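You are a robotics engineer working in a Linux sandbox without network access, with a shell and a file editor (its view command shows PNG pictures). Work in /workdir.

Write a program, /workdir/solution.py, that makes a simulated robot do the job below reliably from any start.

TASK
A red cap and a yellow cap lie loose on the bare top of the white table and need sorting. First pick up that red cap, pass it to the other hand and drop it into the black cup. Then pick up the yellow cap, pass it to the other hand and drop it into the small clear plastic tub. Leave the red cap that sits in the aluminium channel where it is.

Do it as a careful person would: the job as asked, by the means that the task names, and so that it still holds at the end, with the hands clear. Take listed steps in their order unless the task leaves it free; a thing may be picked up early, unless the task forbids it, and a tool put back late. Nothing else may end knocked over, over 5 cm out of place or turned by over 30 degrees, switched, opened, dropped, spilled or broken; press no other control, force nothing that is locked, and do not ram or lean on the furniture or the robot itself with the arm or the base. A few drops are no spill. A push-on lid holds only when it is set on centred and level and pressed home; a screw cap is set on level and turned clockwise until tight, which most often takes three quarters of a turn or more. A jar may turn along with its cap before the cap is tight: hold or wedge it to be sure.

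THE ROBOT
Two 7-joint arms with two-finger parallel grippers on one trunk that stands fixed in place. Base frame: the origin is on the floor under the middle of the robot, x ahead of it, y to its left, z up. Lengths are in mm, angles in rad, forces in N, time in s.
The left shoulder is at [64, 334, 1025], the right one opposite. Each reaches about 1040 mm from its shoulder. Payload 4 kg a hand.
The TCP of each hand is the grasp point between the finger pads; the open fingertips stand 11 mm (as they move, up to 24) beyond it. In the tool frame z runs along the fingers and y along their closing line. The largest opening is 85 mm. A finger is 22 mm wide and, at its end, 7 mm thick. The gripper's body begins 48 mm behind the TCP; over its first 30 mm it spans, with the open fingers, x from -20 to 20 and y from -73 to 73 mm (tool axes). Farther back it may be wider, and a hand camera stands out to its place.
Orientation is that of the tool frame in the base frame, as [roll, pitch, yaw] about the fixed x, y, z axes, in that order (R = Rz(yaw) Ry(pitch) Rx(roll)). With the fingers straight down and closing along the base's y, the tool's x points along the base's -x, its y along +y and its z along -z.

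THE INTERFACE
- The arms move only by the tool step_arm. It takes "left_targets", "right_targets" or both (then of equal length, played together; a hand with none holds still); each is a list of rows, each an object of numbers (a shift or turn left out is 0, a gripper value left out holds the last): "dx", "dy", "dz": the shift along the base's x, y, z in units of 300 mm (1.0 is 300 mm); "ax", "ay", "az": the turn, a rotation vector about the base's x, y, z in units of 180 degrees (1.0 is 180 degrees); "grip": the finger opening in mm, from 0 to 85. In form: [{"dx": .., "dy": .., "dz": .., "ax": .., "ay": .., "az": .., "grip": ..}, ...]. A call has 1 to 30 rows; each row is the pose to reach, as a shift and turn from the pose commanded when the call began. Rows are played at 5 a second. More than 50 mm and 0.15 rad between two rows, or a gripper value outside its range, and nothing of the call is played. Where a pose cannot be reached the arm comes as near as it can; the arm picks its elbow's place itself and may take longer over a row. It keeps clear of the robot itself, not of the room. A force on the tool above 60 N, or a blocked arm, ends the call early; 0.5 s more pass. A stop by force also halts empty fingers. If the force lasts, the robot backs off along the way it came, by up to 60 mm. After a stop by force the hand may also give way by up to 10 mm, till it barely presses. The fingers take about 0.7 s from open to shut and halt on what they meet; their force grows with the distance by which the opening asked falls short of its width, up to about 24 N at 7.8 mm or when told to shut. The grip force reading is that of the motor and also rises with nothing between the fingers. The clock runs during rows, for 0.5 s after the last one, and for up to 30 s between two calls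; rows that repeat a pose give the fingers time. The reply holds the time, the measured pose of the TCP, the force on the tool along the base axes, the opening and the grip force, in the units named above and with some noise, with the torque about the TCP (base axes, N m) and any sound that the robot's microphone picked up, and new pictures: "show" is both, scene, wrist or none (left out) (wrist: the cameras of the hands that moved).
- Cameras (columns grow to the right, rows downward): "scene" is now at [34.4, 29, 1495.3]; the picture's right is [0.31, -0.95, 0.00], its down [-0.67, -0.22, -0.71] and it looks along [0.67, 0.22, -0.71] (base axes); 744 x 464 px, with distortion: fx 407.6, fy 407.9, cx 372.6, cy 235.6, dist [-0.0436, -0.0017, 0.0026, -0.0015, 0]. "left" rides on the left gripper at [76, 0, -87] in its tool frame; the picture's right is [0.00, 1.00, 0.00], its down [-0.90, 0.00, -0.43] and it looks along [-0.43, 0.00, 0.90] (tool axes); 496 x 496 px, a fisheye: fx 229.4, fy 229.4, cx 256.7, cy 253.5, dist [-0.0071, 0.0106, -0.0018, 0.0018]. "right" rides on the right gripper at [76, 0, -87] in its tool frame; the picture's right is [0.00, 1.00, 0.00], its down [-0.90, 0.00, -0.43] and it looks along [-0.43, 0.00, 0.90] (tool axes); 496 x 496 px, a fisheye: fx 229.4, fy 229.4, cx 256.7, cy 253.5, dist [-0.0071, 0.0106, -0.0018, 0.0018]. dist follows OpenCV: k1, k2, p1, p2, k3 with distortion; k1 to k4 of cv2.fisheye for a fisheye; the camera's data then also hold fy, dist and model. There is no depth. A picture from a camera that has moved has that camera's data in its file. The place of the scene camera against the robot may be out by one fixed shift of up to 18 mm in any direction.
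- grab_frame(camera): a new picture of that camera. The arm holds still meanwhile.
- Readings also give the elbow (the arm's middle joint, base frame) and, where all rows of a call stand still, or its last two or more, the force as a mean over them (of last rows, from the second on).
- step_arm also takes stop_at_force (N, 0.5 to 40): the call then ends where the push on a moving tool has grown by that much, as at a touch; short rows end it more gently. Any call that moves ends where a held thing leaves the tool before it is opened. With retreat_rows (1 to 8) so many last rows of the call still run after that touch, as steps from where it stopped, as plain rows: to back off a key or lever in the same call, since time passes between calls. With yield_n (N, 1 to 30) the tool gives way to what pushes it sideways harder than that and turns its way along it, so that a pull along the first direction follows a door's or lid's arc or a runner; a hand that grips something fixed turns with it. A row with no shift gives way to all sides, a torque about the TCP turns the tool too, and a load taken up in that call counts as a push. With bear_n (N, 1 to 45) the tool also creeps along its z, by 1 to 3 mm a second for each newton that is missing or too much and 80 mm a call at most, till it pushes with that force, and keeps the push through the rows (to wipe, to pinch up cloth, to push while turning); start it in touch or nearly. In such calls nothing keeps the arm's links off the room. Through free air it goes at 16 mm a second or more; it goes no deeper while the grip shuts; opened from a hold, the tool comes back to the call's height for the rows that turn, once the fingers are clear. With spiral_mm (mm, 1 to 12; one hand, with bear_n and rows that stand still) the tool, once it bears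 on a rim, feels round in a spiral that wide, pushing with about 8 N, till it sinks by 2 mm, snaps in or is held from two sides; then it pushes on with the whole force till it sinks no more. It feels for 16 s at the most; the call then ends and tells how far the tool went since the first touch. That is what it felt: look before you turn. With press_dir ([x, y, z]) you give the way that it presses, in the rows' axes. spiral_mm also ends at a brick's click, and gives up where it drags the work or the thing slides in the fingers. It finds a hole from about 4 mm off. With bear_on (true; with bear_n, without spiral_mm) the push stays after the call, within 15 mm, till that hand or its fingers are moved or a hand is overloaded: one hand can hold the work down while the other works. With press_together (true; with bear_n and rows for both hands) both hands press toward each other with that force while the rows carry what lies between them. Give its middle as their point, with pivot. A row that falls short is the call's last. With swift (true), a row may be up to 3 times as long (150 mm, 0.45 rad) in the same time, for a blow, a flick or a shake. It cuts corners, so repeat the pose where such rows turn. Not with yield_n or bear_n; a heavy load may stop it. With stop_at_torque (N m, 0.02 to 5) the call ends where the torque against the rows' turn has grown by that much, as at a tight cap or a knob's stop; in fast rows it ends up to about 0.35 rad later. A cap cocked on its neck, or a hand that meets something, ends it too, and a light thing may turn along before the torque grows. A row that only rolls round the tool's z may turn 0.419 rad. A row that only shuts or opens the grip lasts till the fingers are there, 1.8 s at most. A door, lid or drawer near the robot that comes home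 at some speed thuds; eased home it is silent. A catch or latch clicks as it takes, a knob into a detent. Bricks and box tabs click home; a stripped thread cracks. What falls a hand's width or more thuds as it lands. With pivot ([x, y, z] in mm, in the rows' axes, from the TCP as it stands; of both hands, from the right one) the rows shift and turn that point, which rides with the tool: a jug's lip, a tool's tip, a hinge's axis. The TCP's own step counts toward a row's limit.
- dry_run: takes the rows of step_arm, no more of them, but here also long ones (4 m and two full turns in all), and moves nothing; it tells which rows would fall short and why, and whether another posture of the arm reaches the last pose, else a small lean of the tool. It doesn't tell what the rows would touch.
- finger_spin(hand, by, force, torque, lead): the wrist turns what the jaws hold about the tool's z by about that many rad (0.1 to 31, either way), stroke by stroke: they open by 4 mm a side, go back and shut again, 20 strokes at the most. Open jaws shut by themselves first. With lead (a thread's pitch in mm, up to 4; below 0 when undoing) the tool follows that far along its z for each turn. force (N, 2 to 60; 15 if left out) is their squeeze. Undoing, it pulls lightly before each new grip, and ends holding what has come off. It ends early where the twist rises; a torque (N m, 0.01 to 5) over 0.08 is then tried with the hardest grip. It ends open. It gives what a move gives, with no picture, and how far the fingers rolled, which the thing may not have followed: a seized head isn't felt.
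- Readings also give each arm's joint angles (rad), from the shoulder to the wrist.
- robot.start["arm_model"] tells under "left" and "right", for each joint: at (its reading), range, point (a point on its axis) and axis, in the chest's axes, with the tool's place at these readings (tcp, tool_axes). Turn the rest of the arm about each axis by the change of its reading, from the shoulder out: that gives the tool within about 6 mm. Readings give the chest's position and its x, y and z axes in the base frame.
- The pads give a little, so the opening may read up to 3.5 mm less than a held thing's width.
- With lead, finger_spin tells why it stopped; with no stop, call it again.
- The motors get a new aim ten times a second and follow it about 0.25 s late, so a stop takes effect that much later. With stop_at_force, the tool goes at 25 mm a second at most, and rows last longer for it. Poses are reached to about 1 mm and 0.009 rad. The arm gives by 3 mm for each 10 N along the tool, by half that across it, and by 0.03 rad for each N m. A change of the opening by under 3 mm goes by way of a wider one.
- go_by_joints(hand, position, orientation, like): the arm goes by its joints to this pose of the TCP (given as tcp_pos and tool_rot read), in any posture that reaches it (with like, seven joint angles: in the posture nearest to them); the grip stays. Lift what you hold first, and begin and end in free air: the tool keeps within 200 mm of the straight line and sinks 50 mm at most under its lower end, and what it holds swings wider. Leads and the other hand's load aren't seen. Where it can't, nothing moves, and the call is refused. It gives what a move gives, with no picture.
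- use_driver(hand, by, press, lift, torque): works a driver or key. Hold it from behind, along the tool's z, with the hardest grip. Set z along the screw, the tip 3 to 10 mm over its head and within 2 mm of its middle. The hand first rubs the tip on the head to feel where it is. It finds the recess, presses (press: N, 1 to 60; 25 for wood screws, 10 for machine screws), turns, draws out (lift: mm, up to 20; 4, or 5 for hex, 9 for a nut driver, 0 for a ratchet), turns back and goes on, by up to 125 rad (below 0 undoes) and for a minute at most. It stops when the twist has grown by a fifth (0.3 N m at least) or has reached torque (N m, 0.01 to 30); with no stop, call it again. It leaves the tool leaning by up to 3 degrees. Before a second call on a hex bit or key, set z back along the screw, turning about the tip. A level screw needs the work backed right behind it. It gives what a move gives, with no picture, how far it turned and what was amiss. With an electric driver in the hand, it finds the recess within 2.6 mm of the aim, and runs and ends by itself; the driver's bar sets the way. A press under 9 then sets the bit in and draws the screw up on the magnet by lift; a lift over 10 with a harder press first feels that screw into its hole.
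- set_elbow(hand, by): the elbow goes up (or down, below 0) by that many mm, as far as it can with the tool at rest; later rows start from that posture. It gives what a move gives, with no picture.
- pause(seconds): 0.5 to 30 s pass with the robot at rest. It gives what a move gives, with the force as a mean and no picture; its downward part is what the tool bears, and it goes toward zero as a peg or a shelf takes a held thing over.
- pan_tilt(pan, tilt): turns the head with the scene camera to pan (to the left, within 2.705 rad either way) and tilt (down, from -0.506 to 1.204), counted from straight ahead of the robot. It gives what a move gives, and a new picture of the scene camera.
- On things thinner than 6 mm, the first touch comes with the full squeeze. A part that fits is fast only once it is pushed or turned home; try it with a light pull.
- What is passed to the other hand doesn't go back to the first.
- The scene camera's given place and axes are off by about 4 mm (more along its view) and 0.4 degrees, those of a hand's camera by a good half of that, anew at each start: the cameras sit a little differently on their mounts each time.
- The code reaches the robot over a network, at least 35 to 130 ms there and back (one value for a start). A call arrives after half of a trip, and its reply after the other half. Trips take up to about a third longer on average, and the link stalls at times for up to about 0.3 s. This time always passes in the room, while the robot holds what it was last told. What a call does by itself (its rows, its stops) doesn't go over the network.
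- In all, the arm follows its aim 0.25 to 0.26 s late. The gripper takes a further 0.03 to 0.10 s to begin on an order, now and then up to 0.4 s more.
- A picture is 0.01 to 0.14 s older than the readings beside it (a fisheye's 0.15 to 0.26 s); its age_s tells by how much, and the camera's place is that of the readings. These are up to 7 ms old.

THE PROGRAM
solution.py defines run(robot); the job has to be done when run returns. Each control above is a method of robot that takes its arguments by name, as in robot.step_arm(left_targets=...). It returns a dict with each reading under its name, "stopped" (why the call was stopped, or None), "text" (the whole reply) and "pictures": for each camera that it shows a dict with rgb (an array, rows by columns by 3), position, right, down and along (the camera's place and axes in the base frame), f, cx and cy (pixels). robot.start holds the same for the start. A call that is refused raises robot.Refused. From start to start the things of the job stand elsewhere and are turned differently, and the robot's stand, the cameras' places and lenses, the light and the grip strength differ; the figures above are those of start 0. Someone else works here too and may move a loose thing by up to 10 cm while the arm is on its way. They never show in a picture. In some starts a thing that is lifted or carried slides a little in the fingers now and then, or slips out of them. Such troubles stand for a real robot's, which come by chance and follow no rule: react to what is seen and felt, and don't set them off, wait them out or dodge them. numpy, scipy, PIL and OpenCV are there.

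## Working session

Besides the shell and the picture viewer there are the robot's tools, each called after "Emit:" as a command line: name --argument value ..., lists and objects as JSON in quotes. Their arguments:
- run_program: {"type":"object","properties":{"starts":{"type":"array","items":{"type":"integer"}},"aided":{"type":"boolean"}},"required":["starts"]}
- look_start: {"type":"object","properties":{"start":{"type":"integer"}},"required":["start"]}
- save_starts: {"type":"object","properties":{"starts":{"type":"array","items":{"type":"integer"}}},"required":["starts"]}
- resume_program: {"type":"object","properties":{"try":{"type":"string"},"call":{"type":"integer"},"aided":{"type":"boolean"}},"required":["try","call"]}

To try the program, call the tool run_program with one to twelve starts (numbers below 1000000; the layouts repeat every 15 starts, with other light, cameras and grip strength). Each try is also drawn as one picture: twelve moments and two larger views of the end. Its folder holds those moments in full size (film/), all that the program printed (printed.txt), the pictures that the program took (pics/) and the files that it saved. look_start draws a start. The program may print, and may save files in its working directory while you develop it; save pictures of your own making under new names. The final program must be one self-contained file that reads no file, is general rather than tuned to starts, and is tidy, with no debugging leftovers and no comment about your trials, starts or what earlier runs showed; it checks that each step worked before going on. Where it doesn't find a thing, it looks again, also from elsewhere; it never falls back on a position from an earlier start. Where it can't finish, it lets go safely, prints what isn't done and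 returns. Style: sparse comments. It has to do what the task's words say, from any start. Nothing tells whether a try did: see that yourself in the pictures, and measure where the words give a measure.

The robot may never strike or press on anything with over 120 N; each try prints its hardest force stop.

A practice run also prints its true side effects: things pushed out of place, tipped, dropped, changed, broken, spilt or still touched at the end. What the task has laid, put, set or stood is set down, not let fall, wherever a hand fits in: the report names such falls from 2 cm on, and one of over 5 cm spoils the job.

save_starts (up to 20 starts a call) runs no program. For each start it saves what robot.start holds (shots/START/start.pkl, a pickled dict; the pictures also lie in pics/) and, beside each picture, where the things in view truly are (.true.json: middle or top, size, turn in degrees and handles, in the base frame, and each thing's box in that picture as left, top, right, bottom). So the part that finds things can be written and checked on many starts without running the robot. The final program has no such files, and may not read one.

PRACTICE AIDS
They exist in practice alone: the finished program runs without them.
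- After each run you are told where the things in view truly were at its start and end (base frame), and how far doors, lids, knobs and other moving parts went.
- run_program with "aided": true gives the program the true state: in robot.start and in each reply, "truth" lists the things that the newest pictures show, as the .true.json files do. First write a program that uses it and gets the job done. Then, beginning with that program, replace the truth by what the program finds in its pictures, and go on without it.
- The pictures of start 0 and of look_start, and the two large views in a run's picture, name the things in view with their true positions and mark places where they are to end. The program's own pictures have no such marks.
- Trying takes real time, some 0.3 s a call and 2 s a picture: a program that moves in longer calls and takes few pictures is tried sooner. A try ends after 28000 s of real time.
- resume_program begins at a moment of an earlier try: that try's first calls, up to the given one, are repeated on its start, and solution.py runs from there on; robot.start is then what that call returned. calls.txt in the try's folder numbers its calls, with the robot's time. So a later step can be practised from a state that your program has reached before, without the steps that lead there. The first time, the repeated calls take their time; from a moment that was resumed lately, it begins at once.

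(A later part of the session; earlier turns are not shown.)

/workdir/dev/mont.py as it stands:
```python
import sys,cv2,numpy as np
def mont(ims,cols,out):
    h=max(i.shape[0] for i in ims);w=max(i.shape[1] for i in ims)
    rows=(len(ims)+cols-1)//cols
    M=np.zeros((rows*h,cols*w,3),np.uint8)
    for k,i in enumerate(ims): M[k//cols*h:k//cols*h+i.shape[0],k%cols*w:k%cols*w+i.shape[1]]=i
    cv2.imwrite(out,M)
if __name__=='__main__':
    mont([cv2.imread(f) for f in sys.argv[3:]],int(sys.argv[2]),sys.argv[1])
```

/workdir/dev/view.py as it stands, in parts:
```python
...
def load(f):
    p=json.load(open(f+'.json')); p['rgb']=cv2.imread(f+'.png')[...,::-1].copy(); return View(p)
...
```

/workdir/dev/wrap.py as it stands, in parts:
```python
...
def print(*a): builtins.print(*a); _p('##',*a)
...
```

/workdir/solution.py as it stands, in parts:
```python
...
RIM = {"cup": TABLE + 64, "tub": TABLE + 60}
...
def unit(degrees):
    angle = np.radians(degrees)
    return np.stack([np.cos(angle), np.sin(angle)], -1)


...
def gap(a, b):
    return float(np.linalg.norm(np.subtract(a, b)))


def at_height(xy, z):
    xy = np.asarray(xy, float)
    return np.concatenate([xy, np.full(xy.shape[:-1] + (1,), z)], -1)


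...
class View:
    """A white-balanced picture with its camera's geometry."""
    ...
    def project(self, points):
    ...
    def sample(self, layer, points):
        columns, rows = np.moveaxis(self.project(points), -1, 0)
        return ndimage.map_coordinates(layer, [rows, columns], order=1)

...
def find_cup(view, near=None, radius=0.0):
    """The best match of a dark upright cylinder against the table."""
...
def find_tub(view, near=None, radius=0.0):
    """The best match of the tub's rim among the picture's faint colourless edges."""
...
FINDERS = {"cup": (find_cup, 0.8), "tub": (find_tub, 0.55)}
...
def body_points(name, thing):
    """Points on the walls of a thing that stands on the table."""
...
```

Emit:
run_program --starts '[59,60,61,62,63,64,65,66,67,68,69,70]'

```text
start 59: the program ran to its end; ended at 163 s after 115 calls; force stops 0; side effects: none; picture: runs/022_start59/film.png
truly, at the start (base frame, mm): red plastic cap middle [645.0, 261.0, 855.0], turned 55.0 degrees; sorting cup middle [851.0, -224.0, 882.0], turned -57.0 degrees; yellow plastic cap middle [614.0, -36.0, 855.0], turned -114.0 degrees; spare parts box middle [671.0, -225.0, 880.0], turned -66.0 degrees
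truly, at the end (base frame, mm): red plastic cap middle [741.0, -110.0, 855.0], turned -162.0 degrees; sorting cup middle [851.0, -224.0, 882.0], turned -57.0 degrees; yellow plastic cap middle [614.0, -36.0, 855.0], turned -114.0 degrees; spare parts box middle [671.0, -225.0, 880.0], turned -66.0 degrees
truly, parts that move: top left table drawer slides from 0 (shut) to 380 (open) mm: 0 at the start, 0 to 0 on the way, 0 at the end; vacuum regulator knob turns from -60 (shut) to 60 (open) degrees: -0 at the start, -0 to -0 on the way, -0 at the end; top right table drawer slides from 0 (shut) to 380 (open) mm: 0 at the start, 0 to 0 on the way, 0 at the end; pump switch turns from -10 (shut) to 10 (open) degrees: -10 at the start, -10 to -10 on the way, -10 at the end
Setback with the red cap: the right camera does not find the black cup.
Setback with the red cap: the right camera does not find the black cup.
Setback with the red cap: the right camera does not find the black cup.
Setback with the red cap: the right camera does not find the black cup.
Setback with the red cap: the right camera does not find the black cup.
Setback with the red cap: the right camera does not find the black cup.
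Setback with the red cap: the right camera does not find the black cup.
Setback with the red cap: the right camera does not find the black cup.
Stopping: too many setbacks.
Not done: the red cap has not been passed over and dropped into the black cup.
Not done: the yellow cap has not been passed over and dropped into the clear tub.

start 60: the program ran to its end; ended at 198 s after 104 calls; force stops 0; side effects: none; picture: runs/022_start60/film.png
truly, at the start (base frame, mm): red plastic cap middle [661.0, 419.0, 855.0], turned -152.0 degrees; sorting cup middle [765.0, -143.0, 882.0], turned -29.0 degrees; yellow plastic cap middle [515.0, 161.0, 855.0], turned -170.0 degrees; spare parts box middle [612.0, -3.0, 880.0], turned -19.0 degrees
truly, at the end (base frame, mm): sorting cup middle [765.0, -143.0, 882.0], turned -28.0 degrees; yellow plastic cap middle [616.0, -2.0, 859.0], turned 160.0 degrees; spare parts box middle [612.0, -3.0, 880.0], turned -19.0 degrees; sensor cable middle [670.0, -593.0, 838.0]
truly, parts that move: top left table drawer slides from 0 (shut) to 380 (open) mm: 0 at the start, 0 to 0 on the way, 0 at the end; pen release button slides from 0 (shut) to 2 (open) mm: -0 at the start, -0 to -0 on the way, -0 at the end; vacuum regulator knob turns from -60 (shut) to 60 (open) degrees: -0 at the start, -0 to -0 on the way, -0 at the end; top right table drawer slides from 0 (shut) to 380 (open) mm: 0 at the start, 0 to 0 on the way, 0 at the end
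Setback with the yellow cap: the cap slipped out of the fingers.

start 61: the program ran to its end; ended at 158 s after 81 calls; force stops 0; side effects: none; picture: runs/022_start61/film.png
truly, at the start (base frame, mm): red plastic cap middle [759.0, 205.0, 855.0], turned -2.0 degrees; sorting cup middle [873.0, -267.0, 882.0], turned 131.0 degrees; yellow plastic cap middle [653.0, 310.0, 855.0], turned -95.0 degrees; spare parts box middle [641.0, -92.0, 880.0], turned -35.0 degrees
truly, at the end (base frame, mm): sorting cup middle [873.0, -267.0, 882.0], turned 131.0 degrees; yellow plastic cap middle [652.0, -99.0, 859.0], turned 57.0 degrees; spare parts box middle [641.0, -92.0, 880.0], turned -35.0 degrees
truly, parts that move: pen release button slides from 0 (shut) to 2 (open) mm: -0 at the start, -0 to -0 on the way, -0 at the end; top left table drawer slides from 0 (shut) to 380 (open) mm: 0 at the start, 0 to 0 on the way, 0 at the end; top right table drawer slides from 0 (shut) to 380 (open) mm: 0 at the start, 0 to 0 on the way, 0 at the end; vacuum regulator knob turns from -60 (shut) to 60 (open) degrees: -0 at the start, -0 to -0 on the way, -0 at the end

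start 62: the program ran to its end; ended at 155 s after 80 calls; force stops 0; side effects: none; picture: runs/022_start62/film.png
truly, at the start (base frame, mm): red plastic cap middle [613.0, 85.0, 855.0], turned 159.0 degrees; sorting cup middle [767.0, -219.0, 882.0], turned -147.0 degrees; yellow plastic cap middle [521.0, 80.0, 855.0], turned -167.0 degrees; spare parts box middle [590.0, -194.0, 880.0], turned -69.0 degrees
truly, at the end (base frame, mm): sorting cup middle [767.0, -219.0, 882.0], turned -147.0 degrees; yellow plastic cap middle [589.0, -199.0, 859.0], turned 121.0 degrees; spare parts box middle [590.0, -194.0, 880.0], turned -69.0 degrees; sensor cable middle [670.0, -643.0, 838.0]
truly, parts that move: vacuum regulator knob turns from -60 (shut) to 60 (open) degrees: -0 at the start, -0 to -0 on the way, -0 at the end; top right table drawer slides from 0 (shut) to 380 (open) mm: 0 at the start, 0 to 0 on the way, 0 at the end

start 63: the program ran to its end; ended at 156 s after 81 calls; force stops 0; side effects: none; picture: runs/022_start63/film.png
truly, at the start (base frame, mm): red plastic cap middle [646.0, 375.0, 855.0], turned 114.0 degrees; sorting cup middle [757.0, -281.0, 882.0], turned 74.0 degrees; yellow plastic cap middle [661.0, 119.0, 855.0], turned -8.0 degrees; spare parts box middle [548.0, 93.0, 880.0], turned 101.0 degrees
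truly, at the end (base frame, mm): sorting cup middle [757.0, -281.0, 882.0], turned 74.0 degrees; yellow plastic cap middle [546.0, 92.0, 859.0], turned -170.0 degrees; spare parts box middle [548.0, 93.0, 880.0], turned 101.0 degrees; sensor cable middle [670.0, -643.0, 838.0]
truly, parts that move: top left table drawer slides from 0 (shut) to 380 (open) mm: 0 at the start, 0 to 0 on the way, 0 at the end; vacuum regulator knob turns from -60 (shut) to 60 (open) degrees: -0 at the start, -0 to -0 on the way, -0 at the end; top right table drawer slides from 0 (shut) to 380 (open) mm: 0 at the start, 0 to 0 on the way, 0 at the end; pen release button slides from 0 (shut) to 2 (open) mm: -0 at the start, -0 to -0 on the way, -0 at the end

start 64: the program ran to its end; ended at 168 s after 85 calls; force stops 0; side effects: none; picture: runs/022_start64/film.png
truly, at the start (base frame, mm): red plastic cap middle [633.0, 302.0, 855.0], turned -159.0 degrees; sorting cup middle [862.0, -202.0, 882.0], turned -23.0 degrees; yellow plastic cap middle [752.0, 191.0, 855.0], turned 13.0 degrees; spare parts box middle [680.0, 26.0, 880.0], turned -141.0 degrees
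truly, at the end (base frame, mm): sorting cup middle [862.0, -202.0, 882.0], turned -23.0 degrees; yellow plastic cap middle [690.0, 24.0, 859.0], turned 120.0 degrees; spare parts box middle [680.0, 26.0, 880.0], turned -141.0 degrees
truly, parts that move: top left table drawer slides from 0 (shut) to 380 (open) mm: 0 at the start, 0 to 0 on the way, 0 at the end; pen release button slides from 0 (shut) to 2 (open) mm: -0 at the start, -0 to -0 on the way, -0 at the end; vacuum regulator knob turns from -60 (shut) to 60 (open) degrees: -0 at the start, -0 to -0 on the way, -0 at the end; top right table drawer slides from 0 (shut) to 380 (open) mm: 0 at the start, 0 to 0 on the way, 0 at the end

start 65: the program ran to its end; ended at 159 s after 83 calls; force stops 0; side effects: none; picture: runs/022_start65/film.png
truly, at the start (base frame, mm): red plastic cap middle [665.0, 297.0, 855.0], turned 175.0 degrees; sorting cup middle [799.0, -264.0, 882.0], turned 95.0 degrees; yellow plastic cap middle [604.0, 123.0, 855.0], turned -69.0 degrees; spare parts box middle [611.0, -69.0, 880.0], turned -122.0 degrees
truly, at the end (base frame, mm): sorting cup middle [799.0, -264.0, 882.0], turned 95.0 degrees; yellow plastic cap middle [614.0, -69.0, 859.0], turned -27.0 degrees; spare parts box middle [611.0, -69.0, 880.0], turned -122.0 degrees
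truly, parts that move: top left table drawer slides from 0 (shut) to 380 (open) mm: 0 at the start, 0 to 0 on the way, 0 at the end; vacuum regulator knob turns from -60 (shut) to 60 (open) degrees: -0 at the start, -0 to -0 on the way, -0 at the end; top right table drawer slides from 0 (shut) to 380 (open) mm: 0 at the start, 0 to 0 on the way, 0 at the end

start 66: the program ran to its end; ended at 162 s after 82 calls; force stops 0; side effects: none; picture: runs/022_start66/film.png
truly, at the start (base frame, mm): red plastic cap middle [552.0, 411.0, 855.0], turned 34.0 degrees; sorting cup middle [762.0, -261.0, 882.0], turned 156.0 degrees; yellow plastic cap middle [689.0, 126.0, 855.0], turned 80.0 degrees; spare parts box middle [603.0, 128.0, 880.0], turned 90.0 degrees
truly, at the end (base frame, mm): red plastic cap middle [765.0, -264.0, 859.0], turned -128.0 degrees; sorting cup middle [762.0, -261.0, 882.0], turned 156.0 degrees; yellow plastic cap middle [562.0, 163.0, 859.0], turned 178.0 degrees; spare parts box middle [553.0, 160.0, 880.0], turned 91.0 degrees; sensor cable middle [670.0, -643.0, 838.0]
truly, parts that move: top left table drawer slides from 0 (shut) to 380 (open) mm: 0 at the start, 0 to 0 on the way, 0 at the end; vacuum regulator knob turns from -60 (shut) to 60 (open) degrees: -0 at the start, -0 to -0 on the way, -0 at the end; top right table drawer slides from 0 (shut) to 380 (open) mm: 0 at the start, 0 to 0 on the way, 0 at the end; pen release button slides from 0 (shut) to 2 (open) mm: -0 at the start, -0 to -0 on the way, -0 at the end

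start 67: the program ran to its end; ended at 229 s after 124 calls; force stops 0; side effects: none; picture: runs/022_start67/film.png
truly, at the start (base frame, mm): red plastic cap middle [707.0, 274.0, 855.0], turned -88.0 degrees; sorting cup middle [742.0, -332.0, 882.0], turned 15.0 degrees; yellow plastic cap middle [519.0, 157.0, 855.0], turned -127.0 degrees; spare parts box middle [625.0, 0.0, 880.0], turned 179.0 degrees
truly, at the end (base frame, mm): red plastic cap middle [738.0, -335.0, 859.0], turned -21.0 degrees; sorting cup middle [742.0, -332.0, 882.0], turned 15.0 degrees; yellow plastic cap middle [628.0, 3.0, 859.0], turned -97.0 degrees; spare parts box middle [625.0, 0.0, 880.0], turned 179.0 degrees
truly, parts that move: top left table drawer slides from 0 (shut) to 380 (open) mm: 0 at the start, 0 to 0 on the way, 0 at the end; pen release button slides from 0 (shut) to 2 (open) mm: -0 at the start, -0 to -0 on the way, -0 at the end; vacuum regulator knob turns from -60 (shut) to 60 (open) degrees: -0 at the start, -0 to -0 on the way, -0 at the end; top right table drawer slides from 0 (shut) to 380 (open) mm: 0 at the start, 0 to 0 on the way, 0 at the end
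Setback with the yellow cap: the cap slipped out of the fingers.
Setback with the yellow cap: the cap slipped out of the fingers.

start 68: the program ran to its end; ended at 164 s after 84 calls; force stops 0; side effects: none; picture: runs/022_start68/film.png
truly, at the start (base frame, mm): red plastic cap middle [694.0, 79.0, 855.0], turned -175.0 degrees; sorting cup middle [736.0, -202.0, 882.0], turned -133.0 degrees; yellow plastic cap middle [521.0, -17.0, 855.0], turned -134.0 degrees; spare parts box middle [583.0, 116.0, 880.0], turned 90.0 degrees; clear tape strip middle [757.0, 62.0, 850.0], turned -90.0 degrees
truly, at the end (base frame, mm): red plastic cap middle [741.0, -200.0, 859.0], turned 102.0 degrees; sorting cup middle [736.0, -202.0, 882.0], turned -133.0 degrees; yellow plastic cap middle [583.0, 118.0, 859.0], turned 178.0 degrees; spare parts box middle [583.0, 116.0, 880.0], turned 90.0 degrees; sensor cable middle [670.0, -643.0, 838.0]
truly, parts that move: pen release button slides from 0 (shut) to 2 (open) mm: -0 at the start, -0 to -0 on the way, -0 at the end; vacuum regulator knob turns from -60 (shut) to 60 (open) degrees: -0 at the start, -0 to -0 on the way, -0 at the end; top right table drawer slides from 0 (shut) to 380 (open) mm: 0 at the start, 0 to 0 on the way, 0 at the end

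start 69: the program ran to its end; ended at 159 s after 116 calls; force stops 0; side effects: none; picture: runs/022_start69/film.png
truly, at the start (base frame, mm): red plastic cap middle [634.0, 399.0, 855.0], turned -29.0 degrees; sorting cup middle [816.0, -186.0, 882.0], turned -63.0 degrees; yellow plastic cap middle [749.0, 232.0, 855.0], turned -130.0 degrees; spare parts box middle [631.0, -122.0, 880.0], turned 30.0 degrees
truly, at the end (base frame, mm): red plastic cap middle [714.0, -259.0, 855.0], turned 7.0 degrees; sorting cup middle [816.0, -186.0, 882.0], turned -63.0 degrees; yellow plastic cap middle [749.0, 232.0, 855.0], turned -130.0 degrees; spare parts box middle [631.0, -122.0, 880.0], turned 30.0 degrees; sensor cable middle [670.0, -642.0, 838.0]
truly, parts that move: top left table drawer slides from 0 (shut) to 380 (open) mm: 0 at the start, 0 to 0 on the way, 0 at the end; pen release button slides from 0 (shut) to 2 (open) mm: -0 at the start, -0 to -0 on the way, -0 at the end; vacuum regulator knob turns from -60 (shut) to 60 (open) degrees: -0 at the start, -0 to -0 on the way, -0 at the end; top right table drawer slides from 0 (shut) to 380 (open) mm: 0 at the start, 0 to 0 on the way, 0 at the end
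Setback with the red cap: the right camera does not find the black cup.
Setback with the red cap: the right camera does not find the black cup.
Setback with the red cap: the right camera does not find the black cup.
Setback with the red cap: the right camera does not find the black cup.
Setback with the red cap: the right camera does not find the black cup.
Setback with the red cap: the right camera does not find the black cup.
Setback with the red cap: the right camera does not find the black cup.
Setback with the red cap: the right camera does not find the black cup.
Stopping: too many setbacks.
Not done: the red cap has not been passed over and dropped into the black cup.
Not done: the yellow cap has not been passed over and dropped into the clear tub.

start 70: the program ran to its end; ended at 161 s after 85 calls; force stops 0; side effects: none; picture: runs/022_start70/film.png
truly, at the start (base frame, mm): red plastic cap middle [742.0, 135.0, 855.0], turned 168.0 degrees; sorting cup middle [763.0, -306.0, 882.0], turned -46.0 degrees; yellow plastic cap middle [591.0, 265.0, 855.0], turned -46.0 degrees; spare parts box middle [553.0, -234.0, 880.0], turned 110.0 degrees
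truly, at the end (base frame, mm): red plastic cap middle [764.0, -306.0, 859.0], turned 88.0 degrees; sorting cup middle [763.0, -306.0, 882.0], turned -46.0 degrees; yellow plastic cap middle [553.0, -231.0, 859.0], turned 15.0 degrees; spare parts box middle [553.0, -234.0, 880.0], turned 110.0 degrees
truly, parts that move: pen release button slides from 0 (shut) to 2 (open) mm: -0 at the start, -0 to -0 on the way, -0 at the end; top left table drawer slides from 0 (shut) to 380 (open) mm: 0 at the start, 0 to 0 on the way, 0 at the end; vacuum regulator knob turns from -60 (shut) to 60 (open) degrees: -0 at the start, -0 to -0 on the way, -0 at the end; top right table drawer slides from 0 (shut) to 380 (open) mm: 0 at the start, 0 to 0 on the way, 0 at the end
```

```bash
cd /workdir; ls runs/022_start59/pics/*.png | xargs -n1 basename | tr '\n' ' '; echo; ls runs/022_start69/pics/*.png | xargs -n1 basename | tr '\n' ' '; echo
cat > /tmp/t.py <<'E'
import json,sys,cv2,numpy as np,glob
sys.path.insert(0,'/workdir'); sys.path.insert(0,'/workdir/dev')
import solution as s
from mont import mont
ims=[]
for st,cup in ((59,(851,-224)),(69,(816,-186))):
    fs=sorted(glob.glob(f'/workdir/runs/022_start{st}/pics/*_right.png'))[2:6]
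    for f in fs:
        p=json.load(open(f[:-4]+'.json')); p['rgb']=cv2.imread(f)[:,:,::-1]
        v=s.View(p); c=s.find_cup(v,np.array(cup,float),130)
        n=s.unit(np.arange(0,360,60))
        print(f[-24:],c,v.sample(v.grey,s.at_height(np.array(cup)+20*n,s.RIM['cup'])).round(), np.round(p['position']))
        ims.append(cv2.imread(f))
mont(ims[:3]+ims[4:7],3,'/tmp/a.png')
E
python3 /tmp/t.py
```

```text
000_left.png 000_right.png 000_scene.png 006_scene.png 007_scene.png 010_left.png 012_left.png 015_left.png 029_right.png 043_right.png 045_right.png 048_right.png 050_right.png 051_scene.png 052_scene.png 054_right.png 056_right.png 059_right.png 061_right.png 062_scene.png 063_scene.png 065_right.png 067_right.png 070_right.png 072_right.png 073_scene.png 074_scene.png 076_right.png 078_right.png 081_right.png 083_right.png 084_scene.png 085_scene.png 087_right.png 089_right.png 091_right.png 094_right.png 095_scene.png 096_scene.png 098_right.png 100_right.png 102_right.png 105_right.png 106_scene.png 107_scene.png 109_right.png 111_right.png 113_right.png 116_right.png 117_scene.png 118_scene.png 120_right.png 122_right.png 124_right.png 127_right.png 
000_left.png 000_right.png 000_scene.png 007_scene.png 008_scene.png 010_left.png 014_left.png 017_left.png 030_right.png 045_right.png 047_right.png 050_right.png 052_right.png 053_scene.png 054_scene.png 056_right.png 058_right.png 061_right.png 063_right.png 064_scene.png 065_scene.png 067_right.png 069_right.png 072_right.png 074_right.png 075_scene.png 076_scene.png 078_right.png 080_right.png 083_right.png 085_right.png 086_scene.png 087_scene.png 089_right.png 091_right.png 093_right.png 096_right.png 097_scene.png 098_scene.png 100_right.png 102_right.png 104_right.png 107_right.png 108_scene.png 109_scene.png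 111_right.png 113_right.png 115_right.png 118_right.png 119_scene.png 120_scene.png 122_right.png 124_right.png 126_right.png 128_right.png 
art59/pics/043_right.png Thing(xy=array([ 854., -223.]), yaw=0.0, score=0.7389481067657471, on_edge=False) [ 4.  3.  1. 51. 81.  2.] [ 868. -221. 1098.]
art59/pics/045_right.png Thing(xy=array([ 854., -224.]), yaw=0.0, score=0.7745488286018372, on_edge=False) [ 4.  3.  1. 40. 48.  3.] [ 867. -220. 1107.]
art59/pics/048_right.png Thing(xy=array([ 853.5, -223.5]), yaw=0.0, score=0.6093164086341858, on_edge=False) [ 4.  4. 42. 34. 57.  4.] [ 853. -221. 1192.]
art59/pics/050_right.png Thing(xy=array([ 854. , -223.5]), yaw=0.0, score=0.7603288888931274, on_edge=False) [ 5.  3.  1. 43. 70.  4.] [ 868. -222. 1112.]
art69/pics/045_right.png Thing(xy=array([ 818. , -187.5]), yaw=0.0, score=0.7017390727996826, on_edge=False) [  6.   2.   1.  11. 149.   2.] [ 853. -187. 1096.]
art69/pics/047_right.png Thing(xy=array([ 817.5, -186.5]), yaw=0.0, score=0.6708362102508545, on_edge=False) [ 6.  2. 36. 10. 84.  2.] [ 848. -187. 1109.]
art69/pics/050_right.png Thing(xy=array([ 817.5, -186. ]), yaw=0.0, score=0.7337775826454163, on_edge=False) [ 7.  3. 32. 18. 24.  5.] [ 837. -189. 1192.]
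art69/pics/052_right.png Thing(xy=array([ 818., -185.]), yaw=0.0, score=0.6927230954170227, on_edge=False) [ 5.  1.  1. 11. 76.  3.] [ 847. -188. 1110.]
```

View /tmp/a.png

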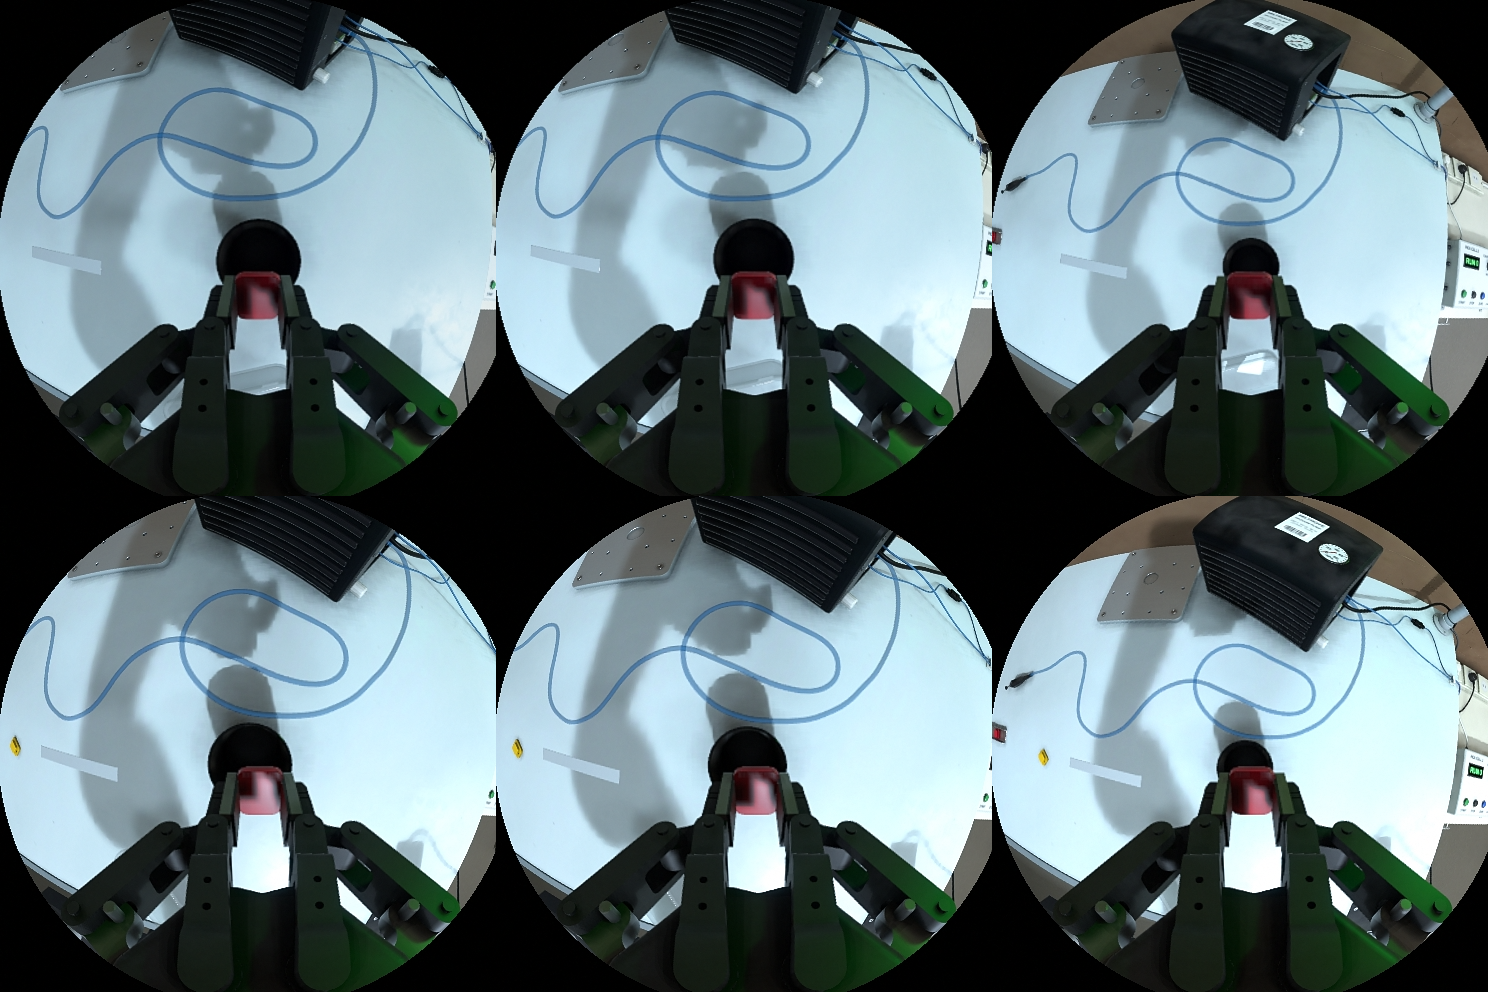

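```bash
cd /workdir; cat > /tmp/t.py <<'E'
import json,sys,cv2,numpy as np,glob,os
sys.path.insert(0,'/workdir'); sys.path.insert(0,'/workdir/dev')
import solution as s
def V(f):
    p=json.load(open(f[:-4]+'.json')); p['rgb']=cv2.imread(f)[:,:,::-1]; return s.View(p)
CUP={0:(765,-143),1:(873,-267),2:(767,-219),3:(757,-281),4:(862,-202),5:(799,-264),6:(762,-261),7:(742,-332),8:(736,-202),9:(816,-186),10:(763,-306),11:(820,-198),12:(817,-278),13:(737,-253),14:(851,-224)}
for d in sorted(glob.glob('/workdir/runs/02[012]_start*'),key=lambda x:int(x.split('start')[-1])%15):
    st=int(d.split('start')[-1]); cup=np.array(CUP[st%15],float)
    sc=[f for f in sorted(glob.glob(d+'/pics/*_scene.png'))][2]
    c0=s.find_cup(V(sc))
    for f in sorted(glob.glob(d+'/pics/*_right.png'))[1:]:
        p=json.load(open(f[:-4]+'.json'))
        if p['along'][2]<-0.5 and s.gap(p['position'][:2],cup)<120:
            v=V(f); c=s.find_cup(v,cup,130)
            lean=25.5-np.degrees(np.arccos(-v.axes[2,2]))*np.sign(-v.axes[2,0])
            print(st,st%15,'scene err',(c0.xy-cup).round(),round(c0.score,2),'cam off',(v.position[:2]-cup).round(),'lean',round(lean),'score',round(c.score,2),'err',(c.xy-cup).round(1)); break
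E
python3 /tmp/t.py
```

```text
60 0 scene err [22. -2.] 1.0 cam off [31.  1.] lean 10 score 1.0 err [ 0.  -1.5]
45 0 scene err [28.  2.] 1.0 cam off [38.  6.] lean 10 score 1.0 err [ 0. -1.]
46 1 scene err [ 6. -7.] 1.0 cam off [-4. -9.] lean 20 score 1.0 err [2. 2.]
61 1 scene err [10. -6.] 1.0 cam off [ 5. -8.] lean 20 score 1.0 err [1. 0.]
62 2 scene err [-8. -6.] 1.0 cam off [21. -2.] lean 2 score 1.0 err [ 1.5 -1.5]
47 2 scene err [15. -1.] 1.0 cam off [34.  0.] lean 6 score 1.0 err [-0.5 -2. ]
48 3 scene err [12.  1.] 1.0 cam off [38.  2.] lean 2 score 1.0 err [-1.5  2. ]
63 3 scene err [34.  0.] 1.0 cam off [52.  2.] lean 6 score 1.0 err [-4.   0.5]
64 4 scene err [-7. -9.] 1.0 cam off [-12. -12.] lean 18 score 1.0 err [3.5 1. ]
49 4 scene err [12. -2.] 1.0 cam off [ 3. -3.] lean 20 score 1.0 err [0.5 1.5]
35 5 scene err [10. -0.] 1.0 cam off [22.  1.] lean 10 score 1.0 err [1.5 2. ]
65 5 scene err [ 24. -18.] 1.0 cam off [ 31. -16.] lean 12 score 1.0 err [1.5 3. ]
50 5 scene err [28. -3.] 1.0 cam off [34. -1.] lean 12 score 1.0 err [2.5 0. ]
51 6 scene err [ 5. -2.] 1.0 cam off [31.  1.] lean 2 score 1.0 err [-0.5  1.5]
66 6 scene err [ 4. -6.] 1.0 cam off [31. -1.] lean 2 score 1.0 err [-1.  0.]
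36 6 scene err [ 8. -9.] 1.0 cam off [32. -8.] lean 4 score 1.0 err [-1.5  1.5]
37 7 scene err [10.  4.] 1.0 cam off [41.  2.] lean 0 score 1.0 err [0.  0.5]
67 7 scene err [ 16. -12.] 1.0 cam off [ 48. -13.] lean 0 score 1.0 err [ 1.  -0.5]
52 7 scene err [ 0. -3.] 1.0 cam off [31. -4.] lean 0 score 1.0 err [2.5 3.5]
53 8 scene err [25.  6.] 1.0 cam off [47.  9.] lean 4 score 1.0 err [0. 2.]
68 8 scene err [14. -6.] 1.0 cam off [40. -2.] lean 2 score 1.0 err [4.  0.5]
38 8 scene err [22.  7.] 1.0 cam off [44. 12.] lean 4 score 1.0 err [ 1.  -2.5]
69 9 scene err [42.  0.] 1.0 cam off [37. -1.] lean 18 score 0.7 err [ 2.  -1.5]
54 9 scene err [8. 6.] 1.0 cam off [10.  8.] lean 14 score 1.0 err [-2.  -2.5]
39 9 scene err [32. -2.] 1.0 cam off [26. -2.] lean 18 score 0.75 err [3.5 2. ]
70 10 scene err [ 26. -15.] 1.0 cam off [ 44. -14.] lean 6 score 1.0 err [0.5 0.5]
55 10 scene err [19.  0.] 1.0 cam off [39.  0.] lean 4 score 1.0 err [-2.  -0.5]
40 10 scene err [20. -9.] 1.0 cam off [42. -7.] lean 4 score 1.0 err [-2.   1.5]
56 11 scene err [12. 16.] 1.0 cam off [14. 16.] lean 15 score 1.0 err [ 3.5 -1. ]
41 11 scene err [6. 9.] 1.0 cam off [ 9. 10.] lean 14 score 1.0 err [1. 1.]
42 12 scene err [ 14. -18.] 1.0 cam off [ 19. -19.] lean 12 score 1.0 err [-1.  4.]
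57 12 scene err [4. 3.] 1.0 cam off [8. 4.] lean 12 score 1.0 err [-5.5  0. ]
43 13 scene err [27.  7.] 1.0 cam off [53.  9.] lean 2 score 1.0 err [-2.5  1.5]
58 13 scene err [19.  2.] 1.0 cam off [44.  6.] lean 2 score 1.0 err [ 0.5 -0.5]
59 14 scene err [29.  6.] 1.0 cam off [17.  3.] lean 22 score 0.74 err [3. 1.]
44 14 scene err [ 13. -16.] 1.0 cam off [  7. -16.] lean 18 score 1.0 err [2.5 4.5]
```

```bash
cd /workdir; cat > dev/ev_margin.py <<'E'
import json,sys,cv2,numpy as np,glob,os
from multiprocessing import Pool
sys.path.insert(0,'/workdir')
import solution as s
cv2.setNumThreads(1)
def V(f):
    p=json.load(open(f[:-4]+'.json')); p['rgb']=cv2.imread(f)[:,:,::-1]; return s.View(p)
def one(d):
    st=int(d.split('start')[-1]); txt=open(d+'/printed.txt').read()
    fs=[f for f in sorted(glob.glob(d+'/pics/*.png')) if not os.path.basename(f).startswith('000')]
    names=[os.path.basename(f) for f in fs]
    if 'Not done' in txt: return f'{st} not done'
    groups=[i for i in range(1,len(names)) if 'scene' in names[i] and 'scene' not in names[i-1]]
    g=groups[min(txt.count('Setback with the red'),len(groups)-1)]
    out=f'{st:3d} L{st%15:2d} '
    sc=V(fs[1]); t0=s.find_tub(sc)
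    for name,(a,b,c) in (('cup',fs[g-3:g]),('tub',fs[-3:])):
        F=s.FINDERS[name][0]; va,vb,vc=V(a),V(b),V(c)
        near=vc.position[:2]
        C=F(vc,near,130); A=F(va,C.xy,130); B=F(vb,A.xy,15)
        lean=round(np.degrees(np.arccos(-(vb.axes[2]*0.9026-vb.axes[1]*0.4305)[2])))
        out+=f'| {name} look {A.score:.2f} drop {B.score:.2f} lean {lean:2d} after {C.score:.2f} d {s.gap(A.xy,C.xy):.1f} '
    return out+f'| scene tub {t0.score:.2f}'
ds=sorted([d for r in sys.argv[1:] for d in glob.glob(f'/workdir/runs/{r}_start*')],key=lambda x:int(x.split('start')[-1])%15)
with Pool() as P:
    for l in P.imap(one,ds): print(l)
E
python3 dev/ev_margin.py 019 020 021 022
```

```text
/workdir/dev/ev_margin.py:21: RuntimeWarning: invalid value encountered in arccos
  lean=round(np.degrees(np.arccos(-(vb.axes[2]*0.9026-vb.axes[1]*0.4305)[2])))
/workdir/dev/ev_margin.py:21: RuntimeWarning: invalid value encountered in arccos
  lean=round(np.degrees(np.arccos(-(vb.axes[2]*0.9026-vb.axes[1]*0.4305)[2])))
multiprocessing.pool.RemoteTraceback: 
"""
Traceback (most recent call last):
  File "/workdir/dev/ev_margin.py", line 21, in one
    lean=round(np.degrees(np.arccos(-(vb.axes[2]*0.9026-vb.axes[1]*0.4305)[2])))
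ValueError: cannot convert float NaN to integer
"""

The above exception was the direct cause of the following exception:

Traceback (most recent call last):
  File "/workdir/dev/ev_margin.py", line 26, in <module>
    for l in P.imap(one,ds): print(l)
             ~~~~~~^^^^^^^^
ValueError: cannot convert float NaN to integer
```

```bash
cd /workdir; sed -i 's/np.arccos(-(vb.axes\[2\]\*0.9026-vb.axes\[1\]\*0.4305)\[2\])/np.arccos(min(1,-(vb.axes[2]*0.9026-vb.axes[1]*0.4305)[2]))/' dev/ev_margin.py; python3 dev/ev_margin.py 019 020 021 022
```

```text
 30 L 0 | cup look 1.00 drop 0.55 lean 10 after 1.00 d 2.1 | tub look 0.98 drop 0.69 lean  0 after 0.95 d 2.0 | scene tub 0.83
 45 L 0 | cup look 1.00 drop 0.57 lean 10 after 1.00 d 0.7 | tub look 0.92 drop 0.74 lean  0 after 0.94 d 2.8 | scene tub 0.73
 60 L 0 | cup look 1.00 drop 0.51 lean 10 after 1.00 d 2.2 | tub look 0.95 drop 0.70 lean  0 after 0.96 d 0.0 | scene tub 0.74
 31 L 1 | cup look 1.00 drop 0.71 lean 24 after 1.00 d 2.2 | tub look 0.84 drop 0.78 lean  0 after 0.88 d 2.0 | scene tub 0.79
 46 L 1 | cup look 1.00 drop 0.74 lean 24 after 1.00 d 2.1 | tub look 0.64 drop 0.50 lean  1 after 0.76 d 2.0 | scene tub 0.86
 61 L 1 | cup look 1.00 drop 0.73 lean 24 after 1.00 d 1.0 | tub look 0.93 drop 0.76 lean  0 after 0.93 d 2.0 | scene tub 0.75
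 32 L 2 | cup look 1.00 drop 0.54 lean  8 after 1.00 d 2.8 | tub look 0.97 drop 0.74 lean  0 after 0.97 d 2.0 | scene tub 0.68
 47 L 2 | cup look 1.00 drop 0.66 lean  6 after 1.00 d 0.5 | tub look 0.97 drop 0.69 lean  0 after 0.97 d 4.0 | scene tub 0.65
 62 L 2 | cup look 1.00 drop 0.52 lean  8 after 1.00 d 0.5 | tub look 0.94 drop 0.60 lean  0 after 0.94 d 2.0 | scene tub 0.79
 33 L 3 | cup look 1.00 drop 0.53 lean  4 after 1.00 d 1.8 | tub look 0.93 drop 0.63 lean  0 after 0.90 d 0.0 | scene tub 0.73
 48 L 3 | cup look 1.00 drop 0.56 lean  4 after 1.00 d 1.1 | tub look 0.85 drop 0.63 lean  0 after 0.89 d 2.0 | scene tub 0.71
 63 L 3 | cup look 1.00 drop 0.61 lean  4 after 1.00 d 2.1 | tub look 0.82 drop 0.70 lean  0 after 0.88 d 2.0 | scene tub 0.71
 34 L 4 | cup look 1.00 drop 0.66 lean 22 after 1.00 d 0.5 | tub look 0.96 drop 0.70 lean  6 after 1.00 d 2.0 | scene tub 0.61
 49 L 4 | cup look 1.00 drop 0.66 lean 24 after 1.00 d 0.5 | tub look 1.00 drop 0.70 lean  8 after 0.96 d 0.0 | scene tub 0.75
 64 L 4 | cup look 1.00 drop 0.72 lean 24 after 1.00 d 0.5 | tub look 0.95 drop 0.56 lean  8 after 0.95 d 2.0 | scene tub 0.81
 35 L 5 | cup look 1.00 drop 0.67 lean 12 after 1.00 d 5.0 | tub look 0.73 drop 0.65 lean  0 after 0.75 d 2.0 | scene tub 0.71
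 50 L 5 | cup look 1.00 drop 0.66 lean 12 after 1.00 d 1.1 | tub look 0.69 drop 0.61 lean  0 after 0.72 d 0.0 | scene tub 0.68
 65 L 5 | cup look 1.00 drop 0.62 lean 12 after 1.00 d 1.0 | tub look 0.63 drop 0.51 lean  0 after 0.67 d 2.8 | scene tub 0.76
 36 L 6 | cup look 1.00 drop 0.57 lean  4 after 1.00 d 2.1 | tub look 1.06 drop 0.79 lean  6 after 1.06 d 0.0 | scene tub 0.76
 51 L 6 | cup look 1.00 drop 0.57 lean  6 after 1.00 d 0.5 | tub look 1.03 drop 0.78 lean  6 after 1.02 d 0.0 | scene tub 0.80
 66 L 6 | cup look 1.00 drop 0.61 lean  4 after 1.00 d 0.5 | tub look 0.97 drop 0.65 lean  4 after 0.97 d 0.0 | scene tub 0.78
 37 L 7 | cup look 1.00 drop 0.68 lean  2 after 1.00 d 0.0 | tub look 0.90 drop 0.66 lean  0 after 0.93 d 2.0 | scene tub 0.80
 52 L 7 | cup look 1.00 drop 0.49 lean  2 after 1.00 d 1.6 | tub look 0.97 drop 0.68 lean  0 after 0.99 d 2.8 | scene tub 0.73
 67 L 7 | cup look 1.00 drop 0.53 lean  2 after 1.00 d 1.4 | tub look 0.95 drop 0.62 lean  0 after 0.94 d 2.8 | scene tub 0.84
 23 L 8 | cup look 1.00 drop 0.49 lean  2 after 1.00 d 2.1 | tub look 0.94 drop 0.71 lean  0 after 0.96 d 0.0 | scene tub 0.79
 38 L 8 | cup look 1.00 drop 0.59 lean  2 after 1.00 d 1.0 | tub look 0.97 drop 0.73 lean  0 after 1.00 d 0.0 | scene tub 0.77
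 53 L 8 | cup look 1.00 drop 0.54 lean  2 after 1.00 d 0.7 | tub look 0.93 drop 0.72 lean  0 after 0.98 d 2.0 | scene tub 0.74
 68 L 8 | cup look 1.00 drop 0.45 lean  2 after 1.00 d 0.5 | tub look 0.90 drop 0.74 lean  0 after 0.94 d 0.0 | scene tub 0.65
 24 L 9 | cup look 1.00 drop 0.62 lean 16 after 1.00 d 1.4 | tub look 1.03 drop 0.71 lean  0 after 1.02 d 0.0 | scene tub 0.76
 39 L 9 | cup look 0.87 drop 0.66 lean 16 after 1.00 d 2.9 | tub look 0.89 drop 0.70 lean  0 after 0.99 d 2.8 | scene tub 0.76
 54 L 9 | cup look 1.00 drop 0.61 lean 16 after 1.00 d 3.2 | tub look 1.03 drop 0.72 lean  0 after 1.01 d 2.0 | scene tub 0.83
69 not done
 25 L10 | cup look 1.00 drop 0.59 lean  6 after 1.00 d 0.7 | tub look 0.77 drop 0.55 lean  0 after 0.76 d 2.0 | scene tub 0.88
 40 L10 | cup look 1.00 drop 0.75 lean  4 after 1.00 d 2.5 | tub look 0.77 drop 0.61 lean  0 after 0.79 d 0.0 | scene tub 0.72
55 not done
 70 L10 | cup look 1.00 drop 0.60 lean  4 after 1.00 d 0.5 | tub look 0.74 drop 0.60 lean  0 after 0.81 d 2.0 | scene tub 0.76
 26 L11 | cup look 1.00 drop 0.68 lean 16 after 1.00 d 1.0 | tub look 0.71 drop 0.56 lean  0 after 0.72 d 0.0 | scene tub 0.78
 41 L11 | cup look 1.00 drop 0.70 lean 16 after 1.00 d 0.5 | tub look 0.75 drop 0.62 lean  0 after 0.75 d 2.8 | scene tub 0.71
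 56 L11 | cup look 1.00 drop 0.68 lean 16 after 1.00 d 2.1 | tub look 0.75 drop 0.60 lean  1 after 0.77 d 0.0 | scene tub 0.79
 27 L12 | cup look 1.00 drop 0.67 lean 14 after 1.00 d 2.2 | tub look 0.83 drop 0.72 lean  0 after 0.89 d 2.0 | scene tub 0.82
 42 L12 | cup look 1.00 drop 0.56 lean 14 after 1.00 d 4.7 | tub look 0.90 drop 0.63 lean  0 after 0.96 d 0.0 | scene tub 0.78
 57 L12 | cup look 1.00 drop 0.63 lean 14 after 1.00 d 0.5 | tub look 0.95 drop 0.67 lean  0 after 0.94 d 0.0 | scene tub 0.85
 28 L13 | cup look 1.00 drop 0.60 lean  0 after 1.00 d 1.6 | tub look 0.81 drop 0.66 lean  0 after 0.82 d 2.0 | scene tub 0.86
 43 L13 | cup look 1.00 drop 0.63 lean  1 after 1.00 d 2.5 | tub look 0.84 drop 0.64 lean  0 after 0.87 d 0.0 | scene tub 0.75
 58 L13 | cup look 1.00 drop 0.54 lean  2 after 1.00 d 0.5 | tub look 0.79 drop 0.61 lean  0 after 0.81 d 0.0 | scene tub 0.90
 29 L14 | cup look 0.80 drop 0.64 lean 22 after 1.00 d 6.9 | tub look 1.03 drop 0.76 lean  0 after 1.04 d 0.0 | scene tub 0.82
 44 L14 | cup look 1.00 drop 0.75 lean 22 after 1.00 d 2.0 | tub look 1.03 drop 0.78 lean  0 after 1.03 d 2.8 | scene tub 0.86
59 not done
```

```bash
cd /workdir; cat > dev/ev_false.py <<'E'
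import json,sys,cv2,numpy as np,glob,os
from multiprocessing import Pool
sys.path.insert(0,'/workdir')
import solution as s
cv2.setNumThreads(1)
def V(f):
    p=json.load(open(f[:-4]+'.json')); p['rgb']=cv2.imread(f)[:,:,::-1]; return s.View(p)
def one(d):
    st=int(d.split('start')[-1]); txt=open(d+'/printed.txt').read()
    if 'Not done' in txt or st in (27,53,66): return []
    fs=[f for f in sorted(glob.glob(d+'/pics/*.png')) if not os.path.basename(f).startswith('000')]
    vc=V(fs[-1]); T=s.find_tub(vc,vc.position[:2],130)
    out=[]
    for f in fs:
        v=V(f)
        if v.fisheye:
            if v.axes[2,2]>-0.6 or v.position[2]<1075: continue
            near=v.position[:2]
            if np.abs(near-T.xy).max()<260: continue
            t=s.find_tub(v,near,130); out.append(('hand',round(t.score,2),f[-32:],t.xy.round().tolist()))
        elif f==fs[1]:
            m=np.zeros(v.grey.shape,np.uint8)
            pts=v.project(s.body_points('tub',T._replace(xy=s.find_tub(v).xy))).astype(np.int32)
            cv2.fillConvexPoly(m,cv2.convexHull(pts),1); m=cv2.dilate(m,np.ones((9,9)))
            v.grey[m>0]=0
            t=s.find_tub(v); out.append(('scene',round(t.score,2),f[-32:],t.xy.round().tolist()))
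    return out
ds=[d for r in sys.argv[1:] for d in glob.glob(f'/workdir/runs/{r}_start*')]
with Pool() as P: R=sum(P.map(one,ds),[])
for k in ('hand','scene'):
    r=sorted([x for x in R if x[0]==k],key=lambda x:-x[1]); print(k,len(r),np.percentile([x[1] for x in r],[10,50,90]))
    for x in r[:6]: print('  ',x)
E
python3 dev/ev_false.py 019 020 021 022
python3 dev/mont.py /tmp/a.png 3 $(ls runs/020_start46/pics/*_right.png | tail -3) $(ls runs/022_start65/pics/*_right.png | tail -3)
```

```text
hand 80 [0.269 0.31  0.36 ]
   ('hand', 0.4, 'ns/020_start46/pics/059_left.png', [658.0, 429.0])
   ('hand', 0.39, 'ns/021_start56/pics/009_left.png', [508.0, 365.0])
   ('hand', 0.38, 'ns/020_start36/pics/030_left.png', [597.0, 513.0])
   ('hand', 0.37, 's/022_start68/pics/056_right.png', [733.0, -185.0])
   ('hand', 0.36, 's/019_start23/pics/055_right.png', [734.0, -182.0])
   ('hand', 0.36, 'ns/020_start46/pics/011_left.png', [731.0, 71.0])
scene 42 [0.411 0.455 0.519]
   ('scene', 0.55, 's/020_start38/pics/007_scene.png', [876.0, -156.0])
   ('scene', 0.53, 's/020_start44/pics/007_scene.png', [440.0, -68.0])
   ('scene', 0.53, 's/022_start60/pics/007_scene.png', [886.0, -122.0])
   ('scene', 0.52, 's/019_start34/pics/007_scene.png', [442.0, -234.0])
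   ('scene', 0.52, 's/022_start61/pics/007_scene.png', [442.0, -68.0])
   ('scene', 0.51, 's/019_start29/pics/007_scene.png', [452.0, -62.0])
```

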